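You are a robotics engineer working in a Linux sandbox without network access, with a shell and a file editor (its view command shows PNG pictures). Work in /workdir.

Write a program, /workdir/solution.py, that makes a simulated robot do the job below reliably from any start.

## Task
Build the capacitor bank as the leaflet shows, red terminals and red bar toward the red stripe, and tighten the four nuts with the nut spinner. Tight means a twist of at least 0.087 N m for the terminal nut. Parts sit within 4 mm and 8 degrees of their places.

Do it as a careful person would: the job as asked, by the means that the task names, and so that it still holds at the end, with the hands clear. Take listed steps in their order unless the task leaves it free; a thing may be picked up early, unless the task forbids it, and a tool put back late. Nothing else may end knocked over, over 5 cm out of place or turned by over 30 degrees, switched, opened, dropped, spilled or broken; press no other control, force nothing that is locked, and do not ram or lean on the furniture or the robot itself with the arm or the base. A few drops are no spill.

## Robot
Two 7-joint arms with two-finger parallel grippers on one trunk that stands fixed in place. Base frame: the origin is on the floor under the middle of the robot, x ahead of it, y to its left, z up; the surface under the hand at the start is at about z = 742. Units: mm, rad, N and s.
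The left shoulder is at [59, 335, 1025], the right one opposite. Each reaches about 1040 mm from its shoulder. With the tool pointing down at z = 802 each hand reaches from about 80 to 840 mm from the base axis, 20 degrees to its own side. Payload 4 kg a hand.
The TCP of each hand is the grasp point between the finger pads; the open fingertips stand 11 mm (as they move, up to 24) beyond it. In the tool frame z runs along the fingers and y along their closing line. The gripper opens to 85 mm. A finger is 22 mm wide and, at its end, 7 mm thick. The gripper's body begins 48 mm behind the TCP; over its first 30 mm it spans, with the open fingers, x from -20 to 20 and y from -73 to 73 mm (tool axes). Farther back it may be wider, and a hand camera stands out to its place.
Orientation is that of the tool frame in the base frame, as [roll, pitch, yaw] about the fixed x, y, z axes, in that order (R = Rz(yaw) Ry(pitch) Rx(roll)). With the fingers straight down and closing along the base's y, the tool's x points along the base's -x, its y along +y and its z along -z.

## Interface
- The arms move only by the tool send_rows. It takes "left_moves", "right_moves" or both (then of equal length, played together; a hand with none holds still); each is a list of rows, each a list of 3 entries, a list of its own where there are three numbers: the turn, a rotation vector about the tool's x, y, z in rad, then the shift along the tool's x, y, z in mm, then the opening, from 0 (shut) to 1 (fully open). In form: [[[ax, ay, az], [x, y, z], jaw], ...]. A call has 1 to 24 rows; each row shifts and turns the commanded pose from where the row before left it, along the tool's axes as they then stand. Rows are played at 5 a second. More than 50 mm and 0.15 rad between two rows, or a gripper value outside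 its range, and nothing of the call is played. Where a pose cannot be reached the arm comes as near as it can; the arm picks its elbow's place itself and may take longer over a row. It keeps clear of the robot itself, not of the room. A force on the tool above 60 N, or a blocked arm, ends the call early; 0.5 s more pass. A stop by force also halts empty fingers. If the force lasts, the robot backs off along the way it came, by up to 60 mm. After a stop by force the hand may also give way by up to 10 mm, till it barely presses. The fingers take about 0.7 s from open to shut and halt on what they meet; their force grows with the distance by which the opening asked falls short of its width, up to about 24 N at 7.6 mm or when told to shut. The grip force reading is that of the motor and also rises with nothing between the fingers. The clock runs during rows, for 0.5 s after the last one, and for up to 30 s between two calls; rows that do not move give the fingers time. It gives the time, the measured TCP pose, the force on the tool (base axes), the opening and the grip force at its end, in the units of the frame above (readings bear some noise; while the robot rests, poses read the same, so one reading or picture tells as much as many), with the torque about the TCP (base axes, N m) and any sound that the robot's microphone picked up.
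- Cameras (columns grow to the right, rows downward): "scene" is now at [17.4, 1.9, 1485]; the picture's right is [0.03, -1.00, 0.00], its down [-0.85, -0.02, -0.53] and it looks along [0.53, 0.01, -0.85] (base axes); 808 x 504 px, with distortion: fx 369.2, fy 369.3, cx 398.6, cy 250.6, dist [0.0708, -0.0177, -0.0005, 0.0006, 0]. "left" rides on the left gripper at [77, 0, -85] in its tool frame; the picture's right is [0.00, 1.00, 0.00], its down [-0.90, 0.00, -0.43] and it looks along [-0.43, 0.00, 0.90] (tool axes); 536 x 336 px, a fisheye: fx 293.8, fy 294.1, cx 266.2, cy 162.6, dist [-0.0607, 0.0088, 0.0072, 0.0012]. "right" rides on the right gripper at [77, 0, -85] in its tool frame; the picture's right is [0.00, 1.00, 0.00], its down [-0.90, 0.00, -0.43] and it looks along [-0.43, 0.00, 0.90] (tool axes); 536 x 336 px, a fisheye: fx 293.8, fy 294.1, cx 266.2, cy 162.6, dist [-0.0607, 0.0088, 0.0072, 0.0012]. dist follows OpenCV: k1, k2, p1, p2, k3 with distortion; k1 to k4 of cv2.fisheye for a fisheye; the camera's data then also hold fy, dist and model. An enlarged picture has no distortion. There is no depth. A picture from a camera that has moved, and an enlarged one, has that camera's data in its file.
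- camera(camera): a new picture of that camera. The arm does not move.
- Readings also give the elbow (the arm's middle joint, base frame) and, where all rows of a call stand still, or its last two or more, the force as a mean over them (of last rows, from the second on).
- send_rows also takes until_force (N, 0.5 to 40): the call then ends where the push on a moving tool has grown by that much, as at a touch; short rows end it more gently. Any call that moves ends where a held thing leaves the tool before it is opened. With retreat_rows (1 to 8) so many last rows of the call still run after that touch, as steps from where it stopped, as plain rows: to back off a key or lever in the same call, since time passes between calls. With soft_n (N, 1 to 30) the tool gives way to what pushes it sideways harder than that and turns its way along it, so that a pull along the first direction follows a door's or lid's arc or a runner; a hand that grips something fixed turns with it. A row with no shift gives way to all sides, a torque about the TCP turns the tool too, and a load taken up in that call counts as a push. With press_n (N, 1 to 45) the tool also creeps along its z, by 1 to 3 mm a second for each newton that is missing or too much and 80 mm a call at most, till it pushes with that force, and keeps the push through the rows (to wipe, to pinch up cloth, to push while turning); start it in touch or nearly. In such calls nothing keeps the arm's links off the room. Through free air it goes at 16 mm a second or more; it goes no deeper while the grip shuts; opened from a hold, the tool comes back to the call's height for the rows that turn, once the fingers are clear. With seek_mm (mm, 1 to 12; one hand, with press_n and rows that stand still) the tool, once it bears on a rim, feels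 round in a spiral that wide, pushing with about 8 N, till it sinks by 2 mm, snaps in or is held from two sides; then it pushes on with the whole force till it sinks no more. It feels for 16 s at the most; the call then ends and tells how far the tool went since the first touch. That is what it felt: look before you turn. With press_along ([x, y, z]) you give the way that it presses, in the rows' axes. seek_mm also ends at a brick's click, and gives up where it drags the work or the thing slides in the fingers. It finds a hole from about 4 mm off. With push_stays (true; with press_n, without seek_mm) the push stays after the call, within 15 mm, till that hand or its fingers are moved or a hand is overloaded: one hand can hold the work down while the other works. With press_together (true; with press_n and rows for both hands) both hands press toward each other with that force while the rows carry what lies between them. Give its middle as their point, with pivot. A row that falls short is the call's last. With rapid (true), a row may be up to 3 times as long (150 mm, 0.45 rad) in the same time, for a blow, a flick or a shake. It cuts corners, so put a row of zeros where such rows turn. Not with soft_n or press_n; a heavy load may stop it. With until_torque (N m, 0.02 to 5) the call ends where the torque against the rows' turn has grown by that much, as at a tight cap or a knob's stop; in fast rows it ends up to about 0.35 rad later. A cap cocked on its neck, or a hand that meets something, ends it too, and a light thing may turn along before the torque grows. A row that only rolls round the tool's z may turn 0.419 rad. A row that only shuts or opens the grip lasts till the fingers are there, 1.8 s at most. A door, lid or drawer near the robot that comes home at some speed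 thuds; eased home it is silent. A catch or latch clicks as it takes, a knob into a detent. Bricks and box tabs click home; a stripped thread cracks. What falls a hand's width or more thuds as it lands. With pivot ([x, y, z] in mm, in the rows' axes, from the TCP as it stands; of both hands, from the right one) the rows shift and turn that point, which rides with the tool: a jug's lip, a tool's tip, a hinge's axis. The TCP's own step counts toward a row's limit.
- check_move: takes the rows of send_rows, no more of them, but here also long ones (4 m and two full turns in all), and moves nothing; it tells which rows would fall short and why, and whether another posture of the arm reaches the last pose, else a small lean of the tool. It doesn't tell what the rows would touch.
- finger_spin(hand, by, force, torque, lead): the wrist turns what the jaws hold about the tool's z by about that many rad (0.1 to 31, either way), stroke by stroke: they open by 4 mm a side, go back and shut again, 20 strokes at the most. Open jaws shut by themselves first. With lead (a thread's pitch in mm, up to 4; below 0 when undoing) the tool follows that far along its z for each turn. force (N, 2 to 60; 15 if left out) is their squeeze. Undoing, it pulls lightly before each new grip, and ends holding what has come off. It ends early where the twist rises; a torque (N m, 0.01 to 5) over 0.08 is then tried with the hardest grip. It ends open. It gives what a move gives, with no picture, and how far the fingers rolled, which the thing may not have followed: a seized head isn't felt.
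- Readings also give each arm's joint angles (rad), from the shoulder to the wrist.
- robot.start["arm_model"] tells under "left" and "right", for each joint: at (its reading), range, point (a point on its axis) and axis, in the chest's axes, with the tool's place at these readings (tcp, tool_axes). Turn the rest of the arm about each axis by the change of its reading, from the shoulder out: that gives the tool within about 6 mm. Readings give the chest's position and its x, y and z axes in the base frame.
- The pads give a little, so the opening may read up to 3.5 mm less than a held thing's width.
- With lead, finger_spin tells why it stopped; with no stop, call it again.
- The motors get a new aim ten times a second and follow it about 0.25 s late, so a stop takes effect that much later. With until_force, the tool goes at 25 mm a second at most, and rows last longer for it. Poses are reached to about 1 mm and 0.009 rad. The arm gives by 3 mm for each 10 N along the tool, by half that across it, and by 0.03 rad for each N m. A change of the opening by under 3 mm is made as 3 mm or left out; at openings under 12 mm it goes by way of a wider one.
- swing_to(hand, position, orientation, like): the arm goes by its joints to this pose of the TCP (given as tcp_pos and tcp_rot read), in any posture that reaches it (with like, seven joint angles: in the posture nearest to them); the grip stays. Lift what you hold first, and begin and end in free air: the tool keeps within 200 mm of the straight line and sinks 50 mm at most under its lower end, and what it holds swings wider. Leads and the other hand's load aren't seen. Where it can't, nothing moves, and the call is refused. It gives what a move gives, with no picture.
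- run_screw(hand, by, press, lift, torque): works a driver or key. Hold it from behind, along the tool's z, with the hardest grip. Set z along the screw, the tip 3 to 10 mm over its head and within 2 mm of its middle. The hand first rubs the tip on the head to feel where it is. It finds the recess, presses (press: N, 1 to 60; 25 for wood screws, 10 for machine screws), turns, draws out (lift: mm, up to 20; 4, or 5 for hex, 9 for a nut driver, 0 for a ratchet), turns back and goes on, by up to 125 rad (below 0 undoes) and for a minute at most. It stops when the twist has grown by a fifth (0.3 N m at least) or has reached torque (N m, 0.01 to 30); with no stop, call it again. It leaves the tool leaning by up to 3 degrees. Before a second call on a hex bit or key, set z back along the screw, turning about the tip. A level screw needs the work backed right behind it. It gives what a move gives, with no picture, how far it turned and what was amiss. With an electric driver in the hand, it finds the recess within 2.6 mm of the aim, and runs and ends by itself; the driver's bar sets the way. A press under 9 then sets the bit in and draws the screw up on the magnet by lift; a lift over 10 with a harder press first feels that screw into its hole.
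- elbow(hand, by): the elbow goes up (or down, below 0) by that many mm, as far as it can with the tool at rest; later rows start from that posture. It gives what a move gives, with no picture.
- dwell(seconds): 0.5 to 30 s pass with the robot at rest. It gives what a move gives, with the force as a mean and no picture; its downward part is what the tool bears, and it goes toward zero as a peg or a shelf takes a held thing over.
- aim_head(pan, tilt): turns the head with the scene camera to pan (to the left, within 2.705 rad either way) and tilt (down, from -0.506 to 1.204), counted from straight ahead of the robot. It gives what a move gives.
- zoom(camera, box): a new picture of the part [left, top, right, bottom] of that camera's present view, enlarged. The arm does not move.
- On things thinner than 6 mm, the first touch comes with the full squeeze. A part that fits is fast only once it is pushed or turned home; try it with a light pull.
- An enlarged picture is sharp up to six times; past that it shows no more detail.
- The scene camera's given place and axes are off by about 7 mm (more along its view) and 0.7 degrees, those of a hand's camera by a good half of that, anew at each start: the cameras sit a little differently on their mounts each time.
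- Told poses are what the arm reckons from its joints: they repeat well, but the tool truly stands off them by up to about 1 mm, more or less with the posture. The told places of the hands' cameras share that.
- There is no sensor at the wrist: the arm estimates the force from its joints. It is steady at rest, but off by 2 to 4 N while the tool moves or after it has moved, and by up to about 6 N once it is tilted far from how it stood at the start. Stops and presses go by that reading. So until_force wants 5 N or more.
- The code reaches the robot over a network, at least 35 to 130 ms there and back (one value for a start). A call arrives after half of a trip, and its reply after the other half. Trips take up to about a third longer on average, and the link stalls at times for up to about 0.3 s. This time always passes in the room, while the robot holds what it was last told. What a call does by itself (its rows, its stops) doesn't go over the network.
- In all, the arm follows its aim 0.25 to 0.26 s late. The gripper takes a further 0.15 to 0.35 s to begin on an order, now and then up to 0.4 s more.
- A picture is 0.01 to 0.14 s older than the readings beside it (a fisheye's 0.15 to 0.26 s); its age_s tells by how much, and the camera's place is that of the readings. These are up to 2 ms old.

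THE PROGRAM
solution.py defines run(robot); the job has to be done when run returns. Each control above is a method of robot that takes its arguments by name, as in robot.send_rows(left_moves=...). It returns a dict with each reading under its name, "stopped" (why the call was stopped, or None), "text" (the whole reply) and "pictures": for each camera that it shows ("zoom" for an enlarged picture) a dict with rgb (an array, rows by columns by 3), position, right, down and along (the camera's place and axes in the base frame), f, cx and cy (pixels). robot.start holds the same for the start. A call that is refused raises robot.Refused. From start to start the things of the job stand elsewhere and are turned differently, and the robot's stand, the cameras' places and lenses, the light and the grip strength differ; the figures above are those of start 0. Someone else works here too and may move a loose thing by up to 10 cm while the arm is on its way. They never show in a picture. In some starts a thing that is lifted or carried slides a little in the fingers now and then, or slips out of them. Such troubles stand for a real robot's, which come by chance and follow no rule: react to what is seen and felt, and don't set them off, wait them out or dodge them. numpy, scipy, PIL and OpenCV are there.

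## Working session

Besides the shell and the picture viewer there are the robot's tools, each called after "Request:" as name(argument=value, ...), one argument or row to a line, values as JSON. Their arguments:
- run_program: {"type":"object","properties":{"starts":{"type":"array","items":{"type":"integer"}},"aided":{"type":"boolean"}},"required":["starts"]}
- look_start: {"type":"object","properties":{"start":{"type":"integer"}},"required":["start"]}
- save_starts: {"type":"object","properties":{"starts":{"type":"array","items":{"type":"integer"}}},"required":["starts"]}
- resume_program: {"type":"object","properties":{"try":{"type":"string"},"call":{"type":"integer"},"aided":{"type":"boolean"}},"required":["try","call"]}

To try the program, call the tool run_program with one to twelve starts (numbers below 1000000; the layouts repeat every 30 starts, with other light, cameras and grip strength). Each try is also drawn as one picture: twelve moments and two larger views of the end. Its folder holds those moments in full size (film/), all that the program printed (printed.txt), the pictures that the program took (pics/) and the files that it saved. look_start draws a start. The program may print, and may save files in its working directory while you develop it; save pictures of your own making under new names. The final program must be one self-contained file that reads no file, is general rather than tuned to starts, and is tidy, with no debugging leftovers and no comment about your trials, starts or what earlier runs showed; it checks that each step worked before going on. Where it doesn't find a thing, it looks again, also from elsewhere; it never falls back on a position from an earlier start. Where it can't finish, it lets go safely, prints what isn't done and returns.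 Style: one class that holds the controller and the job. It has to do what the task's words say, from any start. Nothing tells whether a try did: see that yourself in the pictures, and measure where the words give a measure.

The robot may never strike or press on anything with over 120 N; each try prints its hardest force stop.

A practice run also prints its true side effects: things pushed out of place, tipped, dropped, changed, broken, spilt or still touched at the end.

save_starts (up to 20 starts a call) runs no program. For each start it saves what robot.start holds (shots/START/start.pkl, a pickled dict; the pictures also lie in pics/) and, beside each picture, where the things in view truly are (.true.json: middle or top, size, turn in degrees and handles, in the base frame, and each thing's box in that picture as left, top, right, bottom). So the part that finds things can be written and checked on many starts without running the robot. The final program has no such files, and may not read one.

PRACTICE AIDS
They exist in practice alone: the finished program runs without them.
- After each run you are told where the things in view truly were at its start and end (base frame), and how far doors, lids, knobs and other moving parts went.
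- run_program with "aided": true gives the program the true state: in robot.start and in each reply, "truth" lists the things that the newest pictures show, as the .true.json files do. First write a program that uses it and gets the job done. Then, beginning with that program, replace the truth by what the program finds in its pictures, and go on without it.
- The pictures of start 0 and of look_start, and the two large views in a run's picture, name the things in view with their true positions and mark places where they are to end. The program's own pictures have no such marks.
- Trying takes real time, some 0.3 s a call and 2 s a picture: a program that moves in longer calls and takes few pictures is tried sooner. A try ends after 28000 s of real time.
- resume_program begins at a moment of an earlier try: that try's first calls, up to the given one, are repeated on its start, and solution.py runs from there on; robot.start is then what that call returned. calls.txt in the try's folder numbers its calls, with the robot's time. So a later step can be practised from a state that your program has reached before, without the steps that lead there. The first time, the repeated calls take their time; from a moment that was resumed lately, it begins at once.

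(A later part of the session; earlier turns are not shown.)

Request:
run_program(
  starts=[240,241,242,243,244,245,246,247,248,249,250,251],
  aided=true,
)

```text
start 240: the program ran to its end; ended at 1488 s after 714 calls; force stops 0; side effects: kb nut0 is still touched; picture: runs/027_start240/film.png
truly, at the start (base frame, mm): capacitor clamp plate middle [458.0, 44.0, 756.0], turned -27.0 degrees; brown stud capacitor middle [624.0, 276.0, 790.0], turned 128.0 degrees; brown stud capacitor middle [430.0, -85.0, 790.0], turned 20.0 degrees; cream insulating barrier middle [557.0, -91.0, 753.0], turned -140.0 degrees; red bus bar middle [663.0, 118.0, 755.0], turned 105.0 degrees; blue bus bar middle [368.0, 234.0, 755.0], turned -158.0 degrees; terminal nut middle [579.0, 133.0, 760.0], turned -90.0 degrees; terminal nut middle [579.0, 91.0, 760.0], turned -90.0 degrees; terminal nut middle [579.0, 49.0, 760.0], turned -90.0 degrees; terminal nut middle [579.0, 7.0, 760.0], turned -90.0 degrees; nut spinner middle [492.0, -218.0, 757.0], turned 10.0 degrees; wooden peg holder middle [579.0, 70.0, 752.0], turned -90.0 degrees; capacitor bank leaflet middle [806.0, 116.0, 874.0], turned -86.0 degrees; yellow test lead middle [445.0, -373.0, 744.0]; green test lead middle [335.0, -373.0, 744.0]
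truly, at the end (base frame, mm): capacitor clamp plate middle [458.0, 44.0, 756.0], turned -27.0 degrees; brown stud capacitor middle [486.0, 30.0, 795.0], turned -28.0 degrees; brown stud capacitor middle [431.0, 58.0, 795.0], turned -27.0 degrees; cream insulating barrier middle [459.0, 45.0, 838.0], turned 153.0 degrees; red bus bar middle [455.0, 34.0, 846.0], turned -27.0 degrees; blue bus bar middle [464.0, 54.0, 846.0], turned 153.0 degrees; terminal nut middle [403.0, 335.0, 1159.0], turned -51.0 degrees; terminal nut middle [579.0, 91.0, 760.0], turned -90.0 degrees; terminal nut middle [579.0, 49.0, 760.0], turned -90.0 degrees; terminal nut middle [579.0, 7.0, 760.0], turned -90.0 degrees; green banana plug middle [357.0, -522.0, 748.0], turned -90.0 degrees; yellow banana plug middle [422.0, -522.0, 748.0], turned -91.0 degrees; green banana plug middle [312.0, -522.0, 748.0], turned -91.0 degrees; yellow banana plug middle [467.0, -522.0, 748.0], turned -90.0 degrees; green test lead middle [335.0, -373.0, 744.0]
[352] edge the left hand did not arrive (stopped in row 10 (left hand): the arm was blocked (upper arm on something outside); the commanded pose is now the measu
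[571] edge the left hand did not arrive (stopped in row 10 (left hand): the arm was blocked (upper arm on something outside); the commanded pose is now the measu
[712] edge the left hand did not arrive (out of reach)
[713] EXC Refused('it found no way there; nothing moved')

start 241: the program ran to its end; ended at 520 s after 267 calls; force stops 0; side effects: none; picture: runs/027_start241/film.png
truly, at the start (base frame, mm): capacitor clamp plate middle [405.0, 76.0, 756.0], turned -100.0 degrees; brown stud capacitor middle [432.0, 217.0, 790.0], turned 10.0 degrees; brown stud capacitor middle [265.0, 259.0, 790.0], turned 57.0 degrees; cream insulating barrier middle [484.0, 313.0, 753.0], turned -86.0 degrees; red bus bar middle [277.0, 156.0, 755.0], turned 65.0 degrees; blue bus bar middle [324.0, -80.0, 755.0], turned 133.0 degrees; wooden peg holder middle [558.0, 3.0, 752.0], turned -84.0 degrees; nut spinner middle [495.0, -202.0, 757.0], turned -7.0 degrees; capacitor bank leaflet middle [744.0, 23.0, 874.0], turned -86.0 degrees
truly, at the end (base frame, mm): capacitor clamp plate middle [404.0, 76.0, 756.0], turned -100.0 degrees; brown stud capacitor middle [410.0, 106.0, 795.0], turned -101.0 degrees; brown stud capacitor middle [210.0, 207.0, 766.0], turned 111.0 degrees; cream insulating barrier middle [484.0, 313.0, 753.0], turned -86.0 degrees; red bus bar middle [277.0, 156.0, 755.0], turned 65.0 degrees; blue bus bar middle [324.0, -80.0, 755.0], turned 133.0 degrees; terminal nut middle [551.0, 65.0, 760.0], turned -84.0 degrees; terminal nut middle [556.0, 23.0, 760.0], turned -84.0 degrees; terminal nut middle [560.0, -18.0, 760.0], turned -84.0 degrees; terminal nut middle [565.0, -60.0, 760.0], turned -84.0 degrees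; yellow banana plug middle [372.0, -522.0, 748.0], turned -91.0 degrees; yellow banana plug middle [417.0, -522.0, 748.0], turned -90.0 degrees; green banana plug middle [307.0, -522.0, 748.0], turned -90.0 degrees; yellow test lead middle [395.0, -373.0, 744.0]; green banana plug middle [262.0, -522.0, 748.0], turned -91.0 degrees
[88] Trouble: the capacitor 1 has slipped out of the left hand
[154] Trouble: neither hand can get at the capacitor 2
[170] Trouble: neither hand can get at the capacitor 2
[186] Trouble: neither hand can get at the capacitor 2
[202] Trouble: neither hand can get at the capacitor 2
[218] Trouble: neither hand can get at the capacitor 2
[234] Trouble: neither hand can get at the capacitor 2
[250] Trouble: neither hand can get at the capacitor 2
[266] Trouble: neither hand can get at the capacitor 2

start 242: the program ran to its end; ended at 528 s after 307 calls; force stops 0; side effects: none; picture: runs/027_start242/film.png
truly, at the start (base frame, mm): capacitor clamp plate middle [399.0, 156.0, 756.0], turned 94.0 degrees; brown stud capacitor middle [575.0, 232.0, 790.0], turned 165.0 degrees; brown stud capacitor middle [361.0, 316.0, 790.0], turned -159.0 degrees; cream insulating barrier middle [275.0, 126.0, 753.0], turned 67.0 degrees; red bus bar middle [418.0, -23.0, 755.0], turned 11.0 degrees; blue bus bar middle [490.0, -67.0, 755.0], turned 96.0 degrees; terminal nut middle [524.0, 64.0, 760.0], turned -95.0 degrees; terminal nut middle [520.0, 22.0, 760.0], turned -95.0 degrees; nut spinner middle [334.0, -73.0, 757.0], turned 0.0 degrees; wooden peg holder middle [525.0, 85.0, 752.0], turned -95.0 degrees
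truly, at the end (base frame, mm): capacitor clamp plate middle [399.0, 156.0, 756.0], turned 94.0 degrees; brown stud capacitor middle [397.0, 187.0, 795.0], turned 95.0 degrees; brown stud capacitor middle [401.0, 125.0, 795.0], turned 97.0 degrees; cream insulating barrier middle [399.0, 157.0, 838.0], turned 94.0 degrees; red bus bar middle [410.0, 159.0, 846.0], turned 94.0 degrees; blue bus bar middle [388.0, 156.0, 846.0], turned -85.0 degrees; terminal nut middle [527.0, 106.0, 760.0], turned -95.0 degrees; terminal nut middle [524.0, 64.0, 760.0], turned -95.0 degrees; terminal nut middle [520.0, 22.0, 760.0], turned -95.0 degrees; wooden peg holder middle [525.0, 85.0, 752.0], turned -95.0 degrees; capacitor bank leaflet middle [754.0, 146.0, 874.0], turned -84.0 degrees; yellow banana plug middle [372.0, -522.0, 748.0], turned -91.0 degrees; yellow banana plug middle [417.0, -522.0, 748.0], turned -90.0 degrees; green banana plug middle [307.0, -522.0, 748.0], turned -90.0 degrees; yellow test lead middle [395.0, -373.0, 744.0]
[142] Trouble: the barrier is not where it was
[164] Trouble: the barrier has slipped out of the left hand
[305] edge the left hand did not arrive (stopped in row 10 (left hand): the arm was blocked; the commanded pose is now the measured one)
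[307] EXC RuntimeError('the nut 1 has slipped out of the left hand')

start 243: the program ran to its end; ended at 625 s after 374 calls; force stops 0; side effects: kb nut1 is still touched; picture: runs/027_start243/film.png
truly, at the start (base frame, mm): capacitor clamp plate middle [543.0, 170.0, 756.0], turned 159.0 degrees; brown stud capacitor middle [338.0, -101.0, 790.0], turned -147.0 degrees; brown stud capacitor middle [367.0, 200.0, 790.0], turned -5.0 degrees; cream insulating barrier middle [578.0, -192.0, 753.0], turned 168.0 degrees; red bus bar middle [436.0, -162.0, 755.0], turned 81.0 degrees; blue bus bar middle [336.0, -18.0, 755.0], turned -165.0 degrees; terminal nut middle [452.0, 45.0, 760.0], turned -75.0 degrees; terminal nut middle [463.0, 5.0, 760.0], turned -75.0 degrees; terminal nut middle [474.0, -36.0, 760.0], turned -75.0 degrees; terminal nut middle [485.0, -76.0, 760.0], turned -75.0 degrees; nut spinner middle [389.0, -275.0, 757.0], turned 4.0 degrees; wooden peg holder middle [468.0, -16.0, 752.0], turned -75.0 degrees; capacitor bank leaflet middle [794.0, 10.0, 874.0], turned -95.0 degrees; yellow test lead middle [445.0, -473.0, 744.0]; tested charger middle [682.0, -500.0, 786.0], turned -90.0 degrees; green test lead middle [335.0, -473.0, 744.0]
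truly, at the end (base frame, mm): capacitor clamp plate middle [543.0, 170.0, 756.0], turned 159.0 degrees; brown stud capacitor middle [514.0, 181.0, 795.0], turned 159.0 degrees; brown stud capacitor middle [572.0, 159.0, 795.0], turned 158.0 degrees; cream insulating barrier middle [544.0, 170.0, 838.0], turned 159.0 degrees; red bus bar middle [548.0, 180.0, 846.0], turned 159.0 degrees; blue bus bar middle [539.0, 160.0, 846.0], turned -21.0 degrees; terminal nut middle [812.0, 298.0, 745.0], turned -148.0 degrees; terminal nut middle [623.0, 257.0, 958.0], turned -164.0 degrees; terminal nut middle [474.0, -36.0, 760.0], turned -75.0 degrees; terminal nut middle [485.0, -76.0, 760.0], turned -75.0 degrees; capacitor bank leaflet middle [794.0, 10.0, 874.0], turned -95.0 degrees; wooden peg holder middle [468.0, -16.0, 752.0], turned -75.0 degrees; green test lead middle [335.0, -473.0, 744.0]; yellow test lead middle [445.0, -473.0, 744.0]
[278] edge the left hand did not arrive (out of reach)
[373] edge the left hand did not arrive (stopped in row 9 (left hand): the arm was blocked (upper arm on something outside); the commanded pose is now the measur
[374] EXC RuntimeError('the left hand did not arrive (stopped in row 1 (left hand): the arm was blocked (upper arm on something outside); the commanded pose is

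start 244: the program ran to its end; ended at 1372 s after 785 calls; force stops 0; side effects: none; picture: runs/027_start244/film.png
truly, at the start (base frame, mm): capacitor clamp plate middle [446.0, 252.0, 756.0], turned -111.0 degrees; brown stud capacitor middle [325.0, 103.0, 790.0], turned -77.0 degrees; brown stud capacitor middle [352.0, -97.0, 790.0], turned 126.0 degrees; cream insulating barrier middle [447.0, -158.0, 753.0], turned 90.0 degrees; red bus bar middle [578.0, -65.0, 755.0], turned 123.0 degrees; blue bus bar middle [260.0, -126.0, 755.0], turned 91.0 degrees; terminal nut middle [485.0, 47.0, 760.0], turned -91.0 degrees; terminal nut middle [485.0, 5.0, 760.0], turned -91.0 degrees; terminal nut middle [484.0, -37.0, 760.0], turned -91.0 degrees; terminal nut middle [483.0, -79.0, 760.0], turned -91.0 degrees; wooden peg holder middle [484.0, -16.0, 752.0], turned -91.0 degrees; nut spinner middle [421.0, -260.0, 757.0], turned -5.0 degrees; capacitor bank leaflet middle [759.0, 32.0, 874.0], turned -89.0 degrees; tested charger middle [632.0, -450.0, 786.0], turned -90.0 degrees; yellow test lead middle [395.0, -423.0, 744.0]
truly, at the end (base frame, mm): capacitor clamp plate middle [446.0, 252.0, 756.0], turned -111.0 degrees; brown stud capacitor middle [458.0, 281.0, 795.0], turned -112.0 degrees; brown stud capacitor middle [436.0, 223.0, 795.0], turned -110.0 degrees; cream insulating barrier middle [447.0, 252.0, 838.0], turned 69.0 degrees; red bus bar middle [437.0, 256.0, 846.0], turned -111.0 degrees; blue bus bar middle [457.0, 248.0, 846.0], turned 69.0 degrees; terminal nut middle [434.0, 243.0, 837.0], turned 42.0 degrees; terminal nut middle [485.0, 5.0, 760.0], turned -92.0 degrees; terminal nut middle [404.0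, 48.0, 744.0], turned -160.0 degrees; terminal nut middle [483.0, -79.0, 760.0], turned -91.0 degrees; yellow test lead middle [395.0, -423.0, 744.0]; yellow banana plug middle [372.0, -572.0, 748.0], turned -90.0 degrees; yellow banana plug middle [418.0, -572.0, 748.0], turned -90.0 degrees; green banana plug middle [308.0, -572.0, 748.0], turned -90.0 degrees; green test lead middle [285.0, -423.0, 744.0]
[271] Trouble: the nut 1 has slipped out of the left hand
[314] Trouble: the nut 2 has slipped out of the left hand
[341] Trouble: neither hand can get at the nut 2
[372] Trouble: the fingers met something on their way to the nut 2
[399] Trouble: neither hand can get at the nut 2
[423] Trouble: neither hand can get at the nut 2
[456] Trouble: the fingers met something on their way to the nut 2
[481] Trouble: the nut 3 has slipped out of the left hand
[508] Trouble: neither hand can get at the nut 3
[556] Trouble: neither hand can get at the nut 3
[599] Trouble: the nut 4 has slipped out of the left hand
[685] Trouble: the nut 4 has slipped out of the left hand
[712] Trouble: neither hand can get at the nut 4
[736] Trouble: neither hand can get at the nut 4
[760] Trouble: neither hand can get at the nut 4
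[784] Trouble: neither hand can get at the nut 4
[785] [True, False, True, False]

start 245: the program ran to its end; ended at 1725 s after 976 calls; force stops 0; side effects: none; picture: runs/027_start245/film.png
truly, at the start (base frame, mm): capacitor clamp plate middle [401.0, -86.0, 756.0], turned -76.0 degrees; brown stud capacitor middle [557.0, 9.0, 790.0], turned -108.0 degrees; brown stud capacitor middle [516.0, -113.0, 790.0], turned -12.0 degrees; cream insulating barrier middle [595.0, -201.0, 753.0], turned -14.0 degrees; red bus bar middle [529.0, 118.0, 755.0], turned 172.0 degrees; blue bus bar middle [379.0, -341.0, 755.0], turned 112.0 degrees; terminal nut middle [638.0, 79.0, 760.0], turned -94.0 degrees; terminal nut middle [635.0, 37.0, 760.0], turned -94.0 degrees; terminal nut middle [633.0, -5.0, 760.0], turned -94.0 degrees; terminal nut middle [630.0, -46.0, 760.0], turned -94.0 degrees; nut spinner middle [564.0, -356.0, 757.0], turned 9.0 degrees; wooden peg holder middle [634.0, 16.0, 752.0], turned -94.0 degrees; yellow test lead middle [495.0, -523.0, 744.0]; capacitor bank leaflet middle [857.0, 28.0, 874.0], turned -90.0 degrees; green test lead middle [385.0, -523.0, 744.0]
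truly, at the end (base frame, mm): capacitor clamp plate middle [401.0, -86.0, 756.0], turned -76.0 degrees; brown stud capacitor middle [394.0, -56.0, 795.0], turned -77.0 degrees; brown stud capacitor middle [409.0, -117.0, 795.0], turned -78.0 degrees; cream insulating barrier middle [400.0, -85.0, 838.0], turned -77.0 degrees; red bus bar middle [391.0, -89.0, 846.0], turned -77.0 degrees; blue bus bar middle [413.0, -84.0, 846.0], turned 104.0 degrees; terminal nut middle [393.0, -64.0, 838.0], turned -17.0 degrees; terminal nut middle [399.0, -108.0, 838.0], turned 179.0 degrees; terminal nut middle [383.0, -59.0, 842.0], turned -45.0 degrees; terminal nut middle [419.0, -114.0, 842.0], turned 75.0 degrees; green test lead middle [385.0, -523.0, 744.0]
[274] Trouble: the nut 1 has slipped out of the left hand
[352] Trouble: the nut 1 has slipped out of the left hand
[479] Trouble: the nut 2 has slipped out of the left hand
[543] Trouble: the nut 2 has slipped out of the right hand
[662] Trouble: neither hand can get at the nut 3
[710] Trouble: neither hand can get at the nut 3
[758] Trouble: neither hand can get at the nut 3
[806] Trouble: neither hand can get at the nut 3
[855] Trouble: neither hand can get at the nut 4
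[879] Trouble: neither hand can get at the nut 4
[903] Trouble: neither hand can get at the nut 4
[927] Trouble: neither hand can get at the nut 4
[951] Trouble: neither hand can get at the nut 4
[975] Trouble: neither hand can get at the nut 4
[976] [True, True, True, False]

start 246: the program ran to its end; ended at 1939 s after 1076 calls; force stops 0; side effects: none; picture: runs/027_start246/film.png
truly, at the start (base frame, mm): capacitor clamp plate middle [400.0, 38.0, 756.0], turned -178.0 degrees; brown stud capacitor middle [272.0, -121.0, 790.0], turned -65.0 degrees; brown stud capacitor middle [264.0, 2.0, 790.0], turned -46.0 degrees; cream insulating barrier middle [468.0, -121.0, 753.0], turned 84.0 degrees; red bus bar middle [309.0, -190.0, 755.0], turned 161.0 degrees; blue bus bar middle [403.0, -165.0, 755.0], turned -77.0 degrees; terminal nut middle [564.0, 52.0, 760.0], turned -102.0 degrees; terminal nut middle [555.0, 11.0, 760.0], turned -102.0 degrees; terminal nut middle [547.0, -30.0, 760.0], turned -102.0 degrees; terminal nut middle [538.0, -71.0, 760.0], turned -102.0 degrees; wooden peg holder middle [551.0, -10.0, 752.0], turned -102.0 degrees; capacitor bank leaflet middle [740.0, -5.0, 874.0], turned -100.0 degrees; nut spinner middle [344.0, -274.0, 757.0], turned 11.0 degrees; yellow test lead middle [395.0, -473.0, 744.0]; tested charger middle [632.0, -500.0, 786.0], turned -90.0 degrees; green test lead middle [285.0, -473.0, 744.0]
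truly, at the end (base frame, mm): capacitor clamp plate middle [400.0, 38.0, 756.0], turned -179.0 degrees; brown stud capacitor middle [368.0, 37.0, 795.0], turned 178.0 degrees; brown stud capacitor middle [430.0, 38.0, 795.0], turned 180.0 degrees; cream insulating barrier middle [398.0, 37.0, 838.0], turned 0.0 degrees; red bus bar middle [401.0, 48.0, 846.0], turned -180.0 degrees; blue bus bar middle [399.0, 26.0, 846.0], turned 2.0 degrees; terminal nut middle [368.0, 26.0, 842.0], turned -122.0 degrees; terminal nut middle [488.0, -139.0, 752.0], turned 99.0 degrees; terminal nut middle [430.0, 49.0, 842.0], turned -29.0 degrees; terminal nut middle [154.0, 162.0, 48.0], turned 14.0 degrees; wooden peg holder middle [469.0, -131.0, 752.0], turned 126.0 degrees; nut spinner middle [344.0, -274.0, 757.0], turned 11.0 degrees; capacitor bank leaflet middle [740.0, -5.0, 874.0], turned -100.0 degrees; yellow test lead middle [395.0, -473.0, 744.0]; tested charger middle [632.0, -500.0, 786.0], turned -90.0 degrees; green test lead middle [285.0, -473.0, 744.0]
[267] Trouble: the nut 1 has slipped out of the left hand
[315] Trouble: the nut 1 has slipped out of the left hand
[418] Trouble: the nut 2 has slipped out of the left hand
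[546] Trouble: the nut 2 has slipped out of the left hand
[607] Trouble: the nut 2 has slipped out of the left hand
[780] Trouble: the nut 3 is not where it was
[813] Trouble: the fingers met something on their way to the nut 3
[843] Trouble: the fingers met something on their way to the nut 3
[873] Trouble: the fingers met something on their way to the nut 3
[905] Trouble: the fingers met something on their way to the nut 3
[938] Trouble: the fingers met something on their way to the nut 3
[1048] Trouble: the nut 4 has slipped out of the left hand
[1076] EXC SystemError('real-time limit of the trial')

start 247: the program ran to its end; ended at 1163 s after 696 calls; force stops 0; side effects: none; picture: runs/027_start247/film.png
truly, at the start (base frame, mm): capacitor clamp plate middle [369.0, 132.0, 756.0], turned -5.0 degrees; brown stud capacitor middle [429.0, -34.0, 790.0], turned 99.0 degrees; brown stud capacitor middle [560.0, 133.0, 790.0], turned -15.0 degrees; cream insulating barrier middle [553.0, -172.0, 753.0], turned -51.0 degrees; red bus bar middle [407.0, -160.0, 755.0], turned -65.0 degrees; blue bus bar middle [334.0, -137.0, 755.0], turned 76.0 degrees; terminal nut middle [579.0, 41.0, 760.0], turned -64.0 degrees; terminal nut middle [597.0, 3.0, 760.0], turned -64.0 degrees; terminal nut middle [616.0, -35.0, 760.0], turned -64.0 degrees; terminal nut middle [634.0, -73.0, 760.0], turned -64.0 degrees; nut spinner middle [516.0, -293.0, 757.0], turned -2.0 degrees; wooden peg holder middle [606.0, -16.0, 752.0], turned -64.0 degrees; capacitor bank leaflet middle [797.0, -76.0, 874.0], turned -86.0 degrees; yellow test lead middle [445.0, -473.0, 744.0]; tested charger middle [682.0, -500.0, 786.0], turned -90.0 degrees; green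 test lead middle [335.0, -473.0, 744.0]
truly, at the end (base frame, mm): capacitor clamp plate middle [369.0, 132.0, 756.0], turned -5.0 degrees; brown stud capacitor middle [339.0, 135.0, 795.0], turned -7.0 degrees; brown stud capacitor middle [400.0, 129.0, 795.0], turned -6.0 degrees; cream insulating barrier middle [371.0, 132.0, 838.0], turned -6.0 degrees; red bus bar middle [368.0, 121.0, 846.0], turned -6.0 degrees; blue bus bar middle [371.0, 143.0, 846.0], turned 175.0 degrees; terminal nut middle [340.0, 146.0, 842.0], turned -155.0 degrees; terminal nut middle [337.0, 124.0, 843.0], turned 27.0 degrees; wooden peg holder middle [606.0, -16.0, 752.0], turned -64.0 degrees; green test lead middle [335.0, -473.0, 744.0]; yellow test lead middle [445.0, -473.0, 744.0]
[80] Trouble: the capacitor 1 has slipped out of the left hand
[286] Trouble: the nut 1 has slipped out of the left hand
[340] Trouble: the nut 1 has slipped out of the left hand
[379] Trouble: the nut 2 has slipped out of the left hand
[424] Trouble: the nut 2 has slipped out of the left hand
[462] Trouble: the nut 3 has slipped out of the right hand
[520] Trouble: the nut 3 has slipped out of the right hand
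[593] Trouble: the nut 4 has slipped out of the left hand
[636] Trouble: the nut 4 has slipped out of the right hand
[696] [True, True, True, True]

start 248: the program ran to its end; ended at 1906 s after 1000 calls; force stops 0; side effects: none; picture: runs/027_start248/film.png
truly, at the start (base frame, mm): capacitor clamp plate middle [314.0, -8.0, 756.0], turned 23.0 degrees; brown stud capacitor middle [312.0, 232.0, 790.0], turned -40.0 degrees; brown stud capacitor middle [453.0, 26.0, 790.0], turned 89.0 degrees; cream insulating barrier middle [467.0, -140.0, 753.0], turned -104.0 degrees; red bus bar middle [435.0, 180.0, 755.0], turned 145.0 degrees; blue bus bar middle [587.0, -49.0, 755.0], turned 125.0 degrees; terminal nut middle [525.0, 181.0, 760.0], turned -52.0 degrees; terminal nut middle [550.0, 148.0, 760.0], turned -52.0 degrees; terminal nut middle [576.0, 115.0, 760.0], turned -52.0 degrees; terminal nut middle [602.0, 82.0, 760.0], turned -52.0 degrees; nut spinner middle [427.0, -227.0, 756.0], turned -3.0 degrees; capacitor bank leaflet middle [763.0, -25.0, 874.0], turned -90.0 degrees; tested charger middle [632.0, -400.0, 786.0], turned -90.0 degrees; yellow test lead middle [395.0, -373.0, 744.0]; wooden peg holder middle [563.0, 131.0, 752.0], turned -52.0 degrees; green test lead middle [285.0, -373.0, 744.0]
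truly, at the end (base frame, mm): capacitor clamp plate middle [314.0, -8.0, 756.0], turned 23.0 degrees; brown stud capacitor middle [286.0, -21.0, 795.0], turned 20.0 degrees; brown stud capacitor middle [343.0, 4.0, 795.0], turned 22.0 degrees; cream insulating barrier middle [314.0, -9.0, 838.0], turned -157.0 degrees; red bus bar middle [319.0, -19.0, 846.0], turned 24.0 degrees; blue bus bar middle [311.0, 2.0, 846.0], turned -157.0 degrees; terminal nut middle [453.0, 150.0, 744.0], turned 116.0 degrees; terminal nut middle [290.0, -31.0, 842.0], turned 173.0 degrees; terminal nut middle [296.0, -3.0, 837.0], turned 54.0 degrees; terminal nut middle [466.0, -4.0, 744.0], turned -8.0 degrees; yellow banana plug middle [372.0, -522.0, 748.0], turned -90.0 degrees; yellow banana plug middle [418.0, -522.0, 748.0], turned -90.0 degrees; green banana plug middle [308.0, -522.0, 748.0], turned -90.0 degrees; yellow test lead middle [395.0, -373.0, 744.0]; green banana plug middle [262.0, -522.0, 748.0], turned -90.0 degrees
[266] Trouble: the nut 1 has slipped out of the left hand
[321] Trouble: the nut 1 has slipped out of the left hand
[419] Trouble: the nut 2 has slipped out of the left hand
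[495] Trouble: the nut 2 is not where it was
[538] Trouble: the nut 2 has slipped out of the left hand
[577] Trouble: neither hand can get at the nut 2
[601] Trouble: neither hand can get at the nut 2
[625] Trouble: neither hand can get at the nut 2
[655] Trouble: the nut 3 has slipped out of the left hand
[682] Trouble: neither hand can get at the nut 3
[706] Trouble: neither hand can get at the nut 3
[730] Trouble: neither hand can get at the nut 3
[754] Trouble: neither hand can get at the nut 3
[778] Trouble: neither hand can get at the nut 3
[807] Trouble: neither hand can get at the nut 4
[843] Trouble: neither hand can get at the nut 4
[883] Trouble: neither hand can get at the nut 4
[923] Trouble: neither hand can get at the nut 4
[963] Trouble: neither hand can get at the nut 4
[999] Trouble: neither hand can get at the nut 4
[1000] [True, False, False, False]

start 249: the program ran to its end; ended at 909 s after 487 calls; force stops 0; side effects: kb driver is still touched; picture: runs/027_start249/film.png
truly, at the start (base frame, mm): capacitor clamp plate middle [454.0, -51.0, 756.0], turned -92.0 degrees; brown stud capacitor middle [550.0, 109.0, 790.0], turned -114.0 degrees; brown stud capacitor middle [545.0, 210.0, 790.0], turned 54.0 degrees; cream insulating barrier middle [538.0, -216.0, 753.0], turned 121.0 degrees; red bus bar middle [445.0, -208.0, 755.0], turned -123.0 degrees; blue bus bar middle [346.0, -120.0, 755.0], turned -4.0 degrees; terminal nut middle [593.0, 40.0, 760.0], turned -86.0 degrees; terminal nut middle [596.0, -2.0, 760.0], turned -86.0 degrees; terminal nut middle [600.0, -44.0, 760.0], turned -86.0 degrees; terminal nut middle [603.0, -85.0, 760.0], turned -86.0 degrees; nut spinner middle [422.0, -323.0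, 756.0], turned -4.0 degrees; wooden peg holder middle [598.0, -23.0, 752.0], turned -86.0 degrees; yellow test lead middle [445.0, -473.0, 744.0]; capacitor bank leaflet middle [808.0, -116.0, 874.0], turned -88.0 degrees; green test lead middle [335.0, -473.0, 744.0]; tested charger middle [682.0, -500.0, 786.0], turned -90.0 degrees
truly, at the end (base frame, mm): capacitor clamp plate middle [451.0, -59.0, 756.0], turned -91.0 degrees; brown stud capacitor middle [451.0, -28.0, 795.0], turned -90.0 degrees; brown stud capacitor middle [452.0, -90.0, 795.0], turned -90.0 degrees; cream insulating barrier middle [452.0, -58.0, 838.0], turned 90.0 degrees; red bus bar middle [407.0, -31.0, 834.0], turned -175.0 degrees; blue bus bar middle [463.0, -58.0, 846.0], turned 90.0 degrees; terminal nut middle [440.0, -28.0, 842.0], turned 0.0 degrees; terminal nut middle [596.0, -2.0, 760.0], turned -86.0 degrees; terminal nut middle [599.0, -43.0, 760.0], turned -86.0 degrees; terminal nut middle [603.0, -85.0, 760.0], turned -86.0 degrees; nut spinner middle [438.0, -61.0, 960.0], turned -68.0 degrees; wooden peg holder middle [598.0, -23.0, 752.0], turned -86.0 degrees; capacitor bank leaflet middle [808.0, -116.0, 874.0], turned -88.0 degrees
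[83] Trouble: the capacitor 1 has slipped out of the left hand
[438] Trouble: the socket did not meet the bar's tab
[454] Trouble: the socket did not meet the bar's tab
[470] Trouble: the socket did not meet the bar's tab
[486] Trouble: the socket did not meet the bar's tab
[487] False

start 250: the program ran to its end; ended at 1047 s after 603 calls; force stops 0; side effects: none; picture: runs/027_start250/film.png
truly, at the start (base frame, mm): capacitor clamp plate middle [439.0, -59.0, 756.0], turned 91.0 degrees; brown stud capacitor middle [508.0, 130.0, 790.0], turned 25.0 degrees; brown stud capacitor middle [341.0, -89.0, 790.0], turned -98.0 degrees; cream insulating barrier middle [618.0, -70.0, 753.0], turned -99.0 degrees; red bus bar middle [366.0, 221.0, 755.0], turned -98.0 degrees; blue bus bar middle [613.0, 73.0, 755.0], turned 122.0 degrees; terminal nut middle [550.0, 59.0, 760.0], turned -91.0 degrees; terminal nut middle [549.0, 17.0, 760.0], turned -91.0 degrees; terminal nut middle [549.0, -25.0, 760.0], turned -91.0 degrees; terminal nut middle [548.0, -67.0, 760.0], turned -91.0 degrees; nut spinner middle [501.0, -252.0, 757.0], turned 16.0 degrees; wooden peg holder middle [549.0, -4.0, 752.0], turned -91.0 degrees; yellow test lead middle [445.0, -423.0, 744.0]; capacitor bank leaflet middle [793.0, 94.0, 874.0], turned -97.0 degrees; tested charger middle [682.0, -450.0, 786.0], turned -90.0 degrees; green test lead middle [335.0, -423.0, 744.0]
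truly, at the end (base frame, mm): capacitor clamp plate middle [440.0, -58.0, 756.0], turned 91.0 degrees; brown stud capacitor middle [439.0, -28.0, 795.0], turned 91.0 degrees; brown stud capacitor middle [441.0, -89.0, 795.0], turned 91.0 degrees; cream insulating barrier middle [440.0, -59.0, 838.0], turned -88.0 degrees; red bus bar middle [451.0, -58.0, 846.0], turned 93.0 degrees; blue bus bar middle [429.0, -59.0, 846.0], turned -88.0 degrees; terminal nut middle [452.0, -89.0, 837.0], turned -32.0 degrees; terminal nut middle [549.0, 17.0, 760.0], turned -91.0 degrees; terminal nut middle [549.0, -25.0, 760.0], turned -91.0 degrees; terminal nut middle [548.0, -67.0, 760.0], turned -91.0 degrees; green test lead middle [335.0, -423.0, 744.0]; green banana plug middle [357.0, -572.0, 748.0], turned -90.0 degrees; yellow test lead middle [445.0, -423.0, 744.0]; yellow banana plug middle [422.0, -572.0, 748.0], turned -91.0 degrees; green banana plug middle [312.0, -572.0, 748.0], turned -91.0 degrees
[523] Tightened nut 1 with 0.27 N m.
[603] True

start 251: the program ran to its end; ended at 1175 s after 754 calls; force stops 0; side effects: none; picture: runs/027_start251/film.png
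truly, at the start (base frame, mm): capacitor clamp plate middle [476.0, -17.0, 756.0], turned -94.0 degrees; brown stud capacitor middle [480.0, 173.0, 790.0], turned 164.0 degrees; brown stud capacitor middle [650.0, 72.0, 790.0], turned 152.0 degrees; cream insulating barrier middle [363.0, -222.0, 753.0], turned -13.0 degrees; red bus bar middle [693.0, -32.0, 755.0], turned 83.0 degrees; blue bus bar middle [358.0, -41.0, 755.0], turned -92.0 degrees; terminal nut middle [577.0, 13.0, 760.0], turned -90.0 degrees; terminal nut middle [577.0, -29.0, 760.0], turned -90.0 degrees; terminal nut middle [577.0, -71.0, 760.0], turned -90.0 degrees; nut spinner middle [555.0, -195.0, 757.0], turned 17.0 degrees; wooden peg holder middle [577.0, -50.0, 752.0], turned -90.0 degrees; capacitor bank leaflet middle [828.0, -115.0, 874.0], turned -88.0 degrees; yellow test lead middle [445.0, -473.0, 744.0]; tested charger middle [682.0, -500.0, 786.0], turned -90.0 degrees; green test lead middle [335.0, -473.0, 744.0]
truly, at the end (base frame, mm): capacitor clamp plate middle [476.0, -17.0, 756.0], turned -94.0 degrees; brown stud capacitor middle [478.0, 13.0, 795.0], turned -93.0 degrees; brown stud capacitor middle [474.0, -48.0, 795.0], turned -93.0 degrees; cream insulating barrier middle [477.0, -18.0, 838.0], turned 87.0 degrees; red bus bar middle [466.0, -18.0, 846.0], turned -93.0 degrees; blue bus bar middle [487.0, -17.0, 846.0], turned 87.0 degrees; terminal nut middle [467.0, 14.0, 842.0], turned -4.0 degrees; terminal nut middle [463.0, -48.0, 842.0], turned -124.0 degrees; terminal nut middle [489.0, 12.0, 843.0], turned -4.0 degrees; wooden peg holder middle [576.0, -49.0, 752.0], turned -90.0 degrees; nut spinner middle [555.0, -195.0, 757.0], turned 17.0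 degrees; capacitor bank leaflet middle [828.0, -115.0, 874.0], turned -88.0 degrees; green test lead middle [335.0, -473.0, 744.0]; yellow test lead middle [445.0, -473.0, 744.0]
[272] Trouble: the nut 1 has slipped out of the left hand
[315] Trouble: the nut 1 has slipped out of the left hand
[404] Trouble: the nut 2 has slipped out of the left hand
[450] Trouble: the nut 2 has slipped out of the left hand
[570] Trouble: the nut 3 has slipped out of the left hand
[616] Trouble: the nut 3 has slipped out of the left hand
[696] Trouble: the nut 4 has slipped out of the left hand
[742] Trouble: the nut 4 has slipped out of the right hand
[754] [True, True, True, True]
```

```bash
cd /workdir; cat pr.sh; grep -n "PROVOKE\|>>>\|MARK" runs/027_start249/log.txt | cut -c1-150; ./pr.sh 027_start249 255 440 230 | grep -v "fit \|grip" | head -70
```

```text
#!/bin/bash
# pr.sh run from to [width]: the log between two call numbers
awk -v a=${2:-0} -v b=${3:-99999} '{if(match($0,/\[[0-9]+/)&&RSTART<5) n=substr($0,RSTART+1,RLENGTH-1)+0; if(n>=a&&n<=b) print}' /workdir/runs/$1*/log.txt | sed -E "s/ \| -?0.0 -?0.0 / | /g" | cut -c1-${4:-200}
16:=== MARK prepare () True call 65 t 147.4 r 199
26:>>> Trouble: the capacitor 1 has slipped out of the left hand
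50:=== MARK install ('capacitor 1',) True call 127 t 252.9 r 345
70:=== MARK install ('capacitor 2',) True call 165 t 308.6 r 443
91:=== MARK install ('barrier',) True call 202 t 364.6 r 553
111:=== MARK install ('red bar',) True call 242 t 422.4 r 665
132:=== MARK install ('blue bar',) True call 280 t 470.5 r 748
157:=== MARK start_nut ('nut 1',) True call 332 t 541.4 r 888
206:>>> Trouble: the socket did not meet the bar's tab
215:>>> Trouble: the socket did not meet the bar's tab
224:>>> Trouble: the socket did not meet the bar's tab
233:>>> Trouble: the socket did not meet the bar's tab
234:=== MARK tighten ('nut 1',) False call 487 t 909.2 r 1619
235:>>> False
[256 t442 r693] approach left (345.0 -124.7 778.8 | 180.0 0.0 -3.6) -> -0.08 F [0.2, -0.1, 0.4] w 15.9
[261 t447 r703] check_hold left -> (0.0 -5.1 36.7 | -179.9 0.0 -0.2)
[261 t447 r703] pick blue bar <left (0.0 -5.2 36.8 | 180.0 0.0 0.0) -> (469.9 -51.8 868.7 | -180.0 0.0 87.6)> -> None
[265 t455 r721] sees left (469.9 -51.8 868.7 | -180.0 0.0 87.6) [barrier] -> True
[270 t460 r733] check_hold left -> (0.3 -5.5 36.8 | -179.8 0.1 -0.2)
[275 t465 r741] approach left (470.1 -52.2 865.8 | 179.8 0.1 87.4) -> 3.94 F [0.9, -0.3, 5.8] w 3.6
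[275 t465 r741] insert left (464.8 -51.7 831.9 | 87.6) -> None
[279 t469 r747] confirm left blue bar (464.8 -51.7 831.9 | 87.6) -> True
=== MARK install ('blue bar',) True call 280 t 470.5 r 748
   [284] candidates holder at [596. -24.]: 1.02(597,-23,741|-84) 0.86(597,13,741|-84) 0.80(599,-59,741|-84) holder(598,-23,752|-86,0)
[284 t474 r754] sight left holder [596. -24. 742.] -> True
[286 t476 r757] finds_on_peg nut 1 -> True
[286 t476 r757] find_nut nut 1 -> None
[286 t476 r757] plan nut 1 -> [0.60, <left (-0.0 -1.7 25.1 | 180.0 0.0 90.0) -> (442.1 -19.8 867.7 | 180.0 0.0 -1.9)>]
[293 t487 r769] approach left (591.8 40.2 783.1 | 180.0 0.0 4.5) -> -0.29 F [0.8, -0.2, 0.4] w 18.0
[301 t494 r779] check_hold left -> (2.5 -0.3 24.4 | 179.6 -0.0 89.8)
[301 t494 r779] pick nut 1 <left (-0.0 -1.7 25.1 | 180.0 0.0 90.0) -> (442.1 -19.8 867.7 | 180.0 0.0 -1.9)> -> None
[305 t504 r798] sees left (442.1 -19.8 867.7 | 180.0 0.0 88.1) [stud] -> True
[310 t509 r809] check_hold left -> (2.4 -0.1 24.1 | 179.6 -0.0 89.8)
[315 t513 r821] approach left (444.6 -22.9 862.7 | 180.0 0.0 88.2) 5 -> 3.39 F [0.5, -0.5, 1.6] w 10.0
[325 t529 r857] approach left (444.6 -22.9 865.5 | 180.0 0.0 88.2) 6 -> -0.10 F [1.6, 0.1, -0.4] w 15.2
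[331 t540 r887] confirm left nut 1 (444.5 -20.5 840.6 | -91.9) -> True
=== MARK start_nut ('nut 1',) True call 332 t 541.4 r 888
   [338] candidates spinner at [ 402. -326.]: 0.93(399,-321,756|-4) 0.72(313,-305,756|168) spinner(422,-323,756|-4,0)
[338 t559 r913] sight right spinner [ 402.  -326.   755.3] -> True
[338 t559 r913] plan spinner -> [-inf, None]
[342 t566 r921] survey spinner holder -> None plate(454,-51|-91) holder(597,-22|-85) spinner(401,-321|-4) leaflet(710,-122|-88) 
        truth plate(455,-52,756|-92,0) capacitor(456,-21,795|-93,0) capacitor(453,-83,795|-92,0) barrier(455,-53,838|87,0) red bar(444,-52,846|-93,0) blue bar(465,-51,846|87,0) nut(445,-21,842|-2,0) nut(596,-2,760|-86,0) nut(599,-
[349 t582 r945] approach right (402.9 -320.9 769.9 | 180.0 2.2 -4.6) -> 0.65 F [-0.5, -0.8, 0.6] w 50.0
[354 t587 r953] check_hold right -> (0.0 -0.4 13.9 | -180.0 -0.1 0.5) [134.3    0.83  14.  ]
[354 t587 r953] pick spinner <right (0.0 0.0 13.5 | 180.0 0.0 0.0) -> (360.4 90.4 768.8 | 180.0 2.2 45.0)> -> None
[359 t596 r970] check_hold right -> (-0.0 -0.2 15.4 | 180.0 -0.3 0.1) [134.28   0.1   16.22]
[361 t599 r975] approach right (360.5 90.2 764.7 | -180.0 1.8 45.1) 6 2 -> 6.21 F [0.1, -0.9, 1.4] w 26.4
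[363 t602 r978] put_down right (360.0 90.0 755.3 | 0.0 2.2 45.0) -> None
[363 t602 r978] relocate spinner 1 ways -> None
   [369] candidates spinner at [361.  91.]: 0.92(356,87,754|43) 0.71(292,25,754|-136) spinner(374,106,757|45,0)
[369 t617 r992] sight left spinner [361.16  90.8  756.33] -> True
[369 t617 r992] plan spinner -> [0.59, <left (0.0 0.0 13.5 | 180.0 0.0 0.0) -> (366.6 276.2 1030.0 | 180.0 0.0 100.0)>]
[376 t626 r1004] approach left (361.1 92.7 769.9 | 180.0 2.2 45.2) -> 0.43 F [0.2, -1.0, 0.1] w 50.0
[381 t631 r1015] check_hold left -> (0.0 -0.4 15.0 | -180.0 0.0 0.8) [134.33   1.41  14.95]
[381 t631 r1015] pick spinner <left (0.0 0.0 13.5 | 180.0 0.0 0.0) -> (366.6 276.2 1030.0 | 180.0 0.0 100.0)> -> None
[386 t641 r1035] check_hold left -> (0.1 -0.7 14.2 | -180.0 0.6 0.5) [134.35   0.47  12.95]
[390 t654 r1055] approach right (411.8 14.9 1076.8 | -179.2 -0.4 10.0) -> -0.49 F [0.5, -1.3, 1.2] w 56.4
[394 t659 r1063] hand_over right grasp (411.8 14.9 1076.8 | -179.2 -0.4 10.0) -> None
[397 t666 r1073] take_spinner -> right
[403 t680 r1102] check_hold right -> (-1.4 0.8 48.0 | -13.0 -88.7 103.0) [ -2.08   3.75 182.26]
[405 t684 r1110] approach right (436.7 -54.8 1026.4 | 180.0 0.0 -162.7) 6 3 -> 14.65 F [-0.3, -0.9, 2.5] w 29.1
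   [406] feel_length [  0.    0.  182.3] -> [ -2.08   3.75 181.77]
[410 t689 r1122] sees right (444.5 -25.0 1021.4 | -180.0 0.0 -160.4) [nut 1] -> True
[414 t692 r1130] check_hold right -> (-4.2 0.1 47.4 | -85.0 -87.7 175.0) [ -9.62   0.58 181.63]
[430 t724 r1236] stroke nut 1 842/91 L(0.5 -0.6 -0.1) T(10.2 14.3 -3.7)-0.20 U-3.9<89>-0.22 up4.3<->F-1 R1(282/285/291) idle -0.07 842/90 plate(451,-59,756|-91,0) due-1495 False 
[436 t742 r1281] check_hold right -> (-3.7 -0.9 47.4 | -103.9 -86.6 -166.1) [-11.41  -2.81 181.43]
[438 t747 r1291] approach right (425.8 -51.3 1025.5 | 180.0 0.0 -162.7) 6 3 -> 0.57 F [0.7, -1.5, -0.6] w 29.1
>>> Trouble: the socket did not meet the bar's tab
[440 t764 r1324] clear_hands -> None
```

View /workdir/runs/027_start249/film.png

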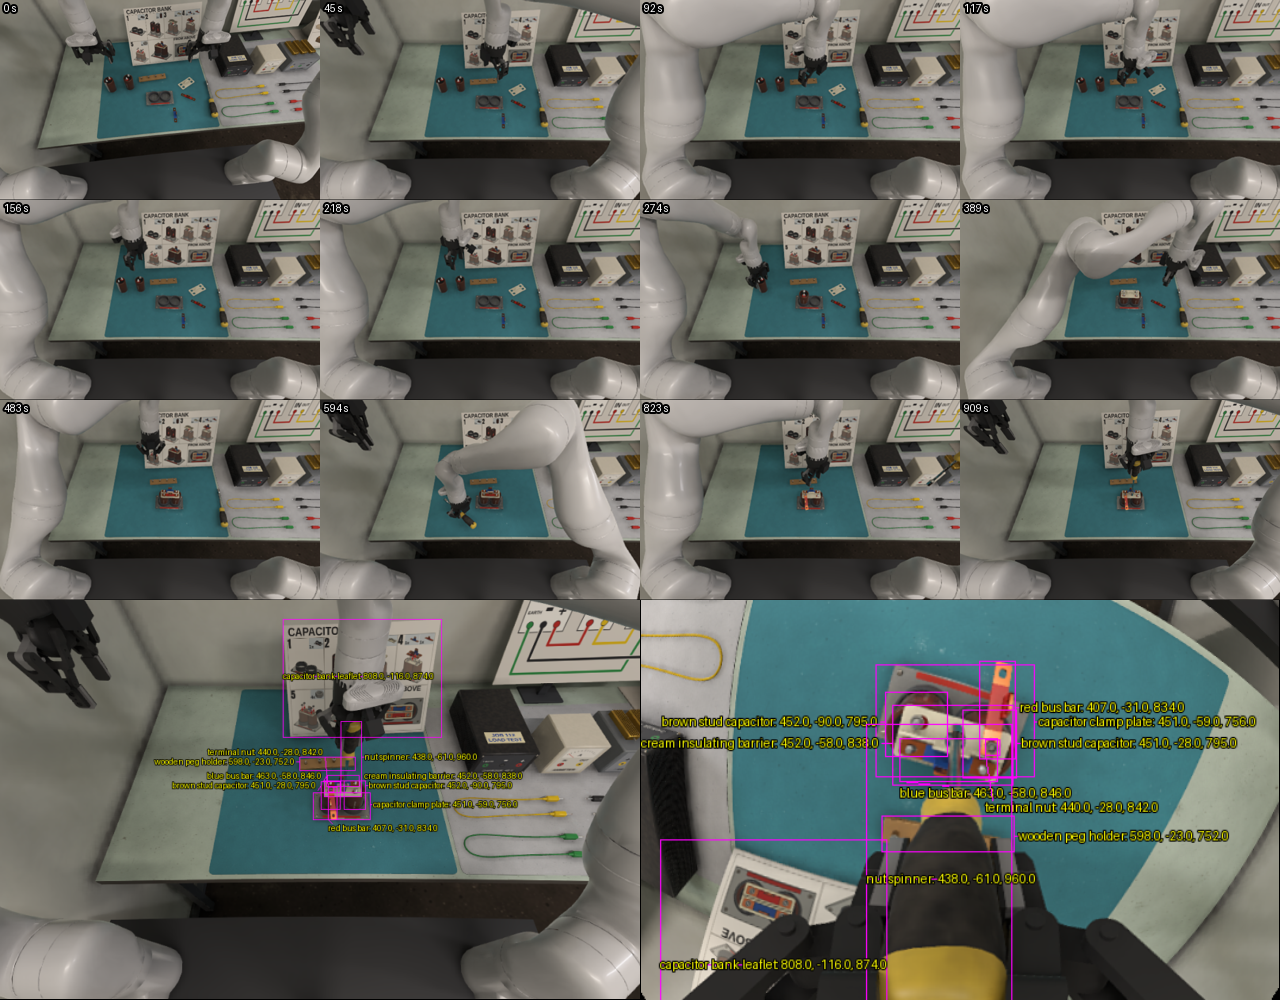

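```bash
cd /workdir && ./pr.sh 027_start249 395 490 230 | grep "fit spinner\|check_hold\|fit nut\|\] *send_rows\|swing"; echo; ./pr.sh 027_start250 360 530 200 | grep "fit spinner\|check_hold\|feel"; cd runs/027_start249; ls f04*spinner*.jpg; python3 - <<'E'
import cv2,numpy as np,glob
fs=sorted(glob.glob('f04*spinner*.jpg'))[:3]+sorted(glob.glob('f04*nut*.jpg'))[:1]
ims=[cv2.imread(f) for f in fs];ims=[cv2.resize(i,(480,480)) for i in ims]
cv2.imwrite('/tmp/r.png',np.vstack([np.hstack(ims[:2]),np.hstack(ims[2:])]))
E
```

```text
   [403] fit spinner q=0.89 (438.9 -49.2 1046.6 | 173.1 88.5 100.2) d=(-0.0 1.4 -0.8 | 0.0 1.3 0.3) T:spinner(440,-51,1028|-33,89)
[403 t680 r1102] check_hold right -> (-1.4 0.8 48.0 | -13.0 -88.7 103.0) [ -2.08   3.75 182.26]
   [410] fit nut q=1.00 (443.7 -20.6 839.6 | -0.7 0.7 -121.3) d=(0.6 -1.4 -0.0 | -0.3) T:nut(445,-21,842|-2,0)
   [414] fit spinner q=0.92 (514.4 -0.2 1047.2 | 93.1 87.9 22.5) d=(-0.1 2.8 0.6 | -0.1 -1.1 2.0) T:spinner(517,-3,1028|-23,88)
[414 t692 r1130] check_hold right -> (-4.2 0.1 47.4 | -85.0 -87.7 175.0) [ -9.62   0.58 181.63]
   [436] fit spinner q=0.90 (432.3 -53.9 1046.9 | 77.6 86.6 4.9) d=(-0.1 -0.4 1.0 | -0.0 -1.0 1.0) T:spinner(435,-57,1028|-22,87)
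[436 t742 r1281] check_hold right -> (-3.7 -0.9 47.4 | -103.9 -86.6 -166.1) [-11.41  -2.81 181.43]
   [452] fit spinner q=0.93 (421.4 -59.8 1046.8 | -68.3 89.7 -141.5) d=(-0.2 -6.0 -0.9 | -0.0 0.9 -3.7) T:spinner(422,-63,1028|-68,88)
[452 t797 r1393] check_hold right -> (2.3 -0.0 47.5 | 74.9 -89.6 15.0) [  3.15   0.22 181.84]
   [468] fit spinner q=0.92 (435.9 -58.3 1046.8 | -85.5 89.7 -158.9) d=(0.0 -0.1 -0.1 | 0.1) T:spinner(437,-61,1028|-70,88)
[468 t851 r1504] check_hold right -> (2.4 0.1 47.5 | 76.0 -89.7 13.9) [  3.05   0.25 181.84]
   [484] fit spinner q=0.89 (435.6 -59.0 1047.3 | -73.1 89.8 -146.4) d=(-0.0 -0.2 0.1 | -0.1) T:spinner(437,-62,1028|-69,88)
[484 t904 r1609] check_hold right -> (2.6 -0.0 47.5 | 86.7 -89.7 3.2) [  3.38   0.04 181.84]

   [376] fit spinner q=0.92 (457.0 -57.6 1047.3 | 117.2 89.0 42.3) d=(-0.0 0.3 -0.6 | 0.0 0.4 0.9) T:spinner(459,-60,1026|-37,89)
[376 t640 r1068] check_hold right -> (-0.3 0.6 48.0 | -67.5 -89.0 157.5) [ -2.44   1.45 182.27]
   [379] feel_length [  0.    0.  182.3] -> [ -2.44   1.45 183.93]
   [387] fit spinner q=0.94 (517.5 -76.5 1047.4 | 98.6 89.1 20.9) d=(0.0 0.2 0.0 | 0.2) T:spinner(519,-79,1028|-49,88)
[387 t651 r1091] check_hold right -> (-0.5 0.5 49.6 | -72.4 -88.9 162.4) [ -3.01   1.33 183.92]
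   [459] fit spinner q=0.92 (454.0 -59.9 1046.9 | 108.3 89.1 33.8) d=(0.0 0.1 0.3 | -0.0 -0.3 -0.1) T:spinner(455,-62,1027|-44,88)
[459 t801 r1510] check_hold right -> (-0.5 0.2 49.7 | -85.4 -89.0 175.4) [ -2.81   0.37 183.93]
   [462] feel_length [ -3.01   1.33 183.92] -> [ -2.81   0.37 184.7 ]
   [470] fit spinner q=0.92 (517.4 -76.6 1047.1 | 100.6 88.7 22.9) d=(0.0 0.2 0.1 | 0.0 0.1 0.2) T:spinner(519,-79,1028|-40,88)
[470 t812 r1537] check_hold right -> (-0.8 0.1 50.4 | -82.3 -88.9 172.3) [ -3.41   0.48 184.69]
   [497] fit spinner q=0.92 (453.7 -59.2 1047.2 | 108.5 89.1 33.6) d=(0.0 -0.1 0.0 | -0.0 -0.1 -0.2) T:spinner(455,-62,1028|-46,88)
[497 t863 r1669] check_hold right -> (-0.6 0.1 50.4 | -85.6 -89.1 175.6) [ -2.85   0.25 184.71]
   [500] feel_length [ -3.41   0.48 184.69] -> [ -2.85   0.25 184.49]
   [508] fit spinner q=0.92 (518.2 -75.4 1046.7 | 99.0 89.3 21.3) d=(-0.0 -0.1 0.1 | -0.0 -0.1 -0.0) T:spinner(519,-78,1028|-54,88)
[508 t875 r1698] check_hold right -> (-0.6 0.0 50.2 | -88.7 -89.1 178.7) [ -2.77   0.08 184.49]
f0403_spinner.jpg
f0414_spinner.jpg
f0436_spinner.jpg
f0452_spinner.jpg
f0468_spinner.jpg
f0484_spinner.jpg
```

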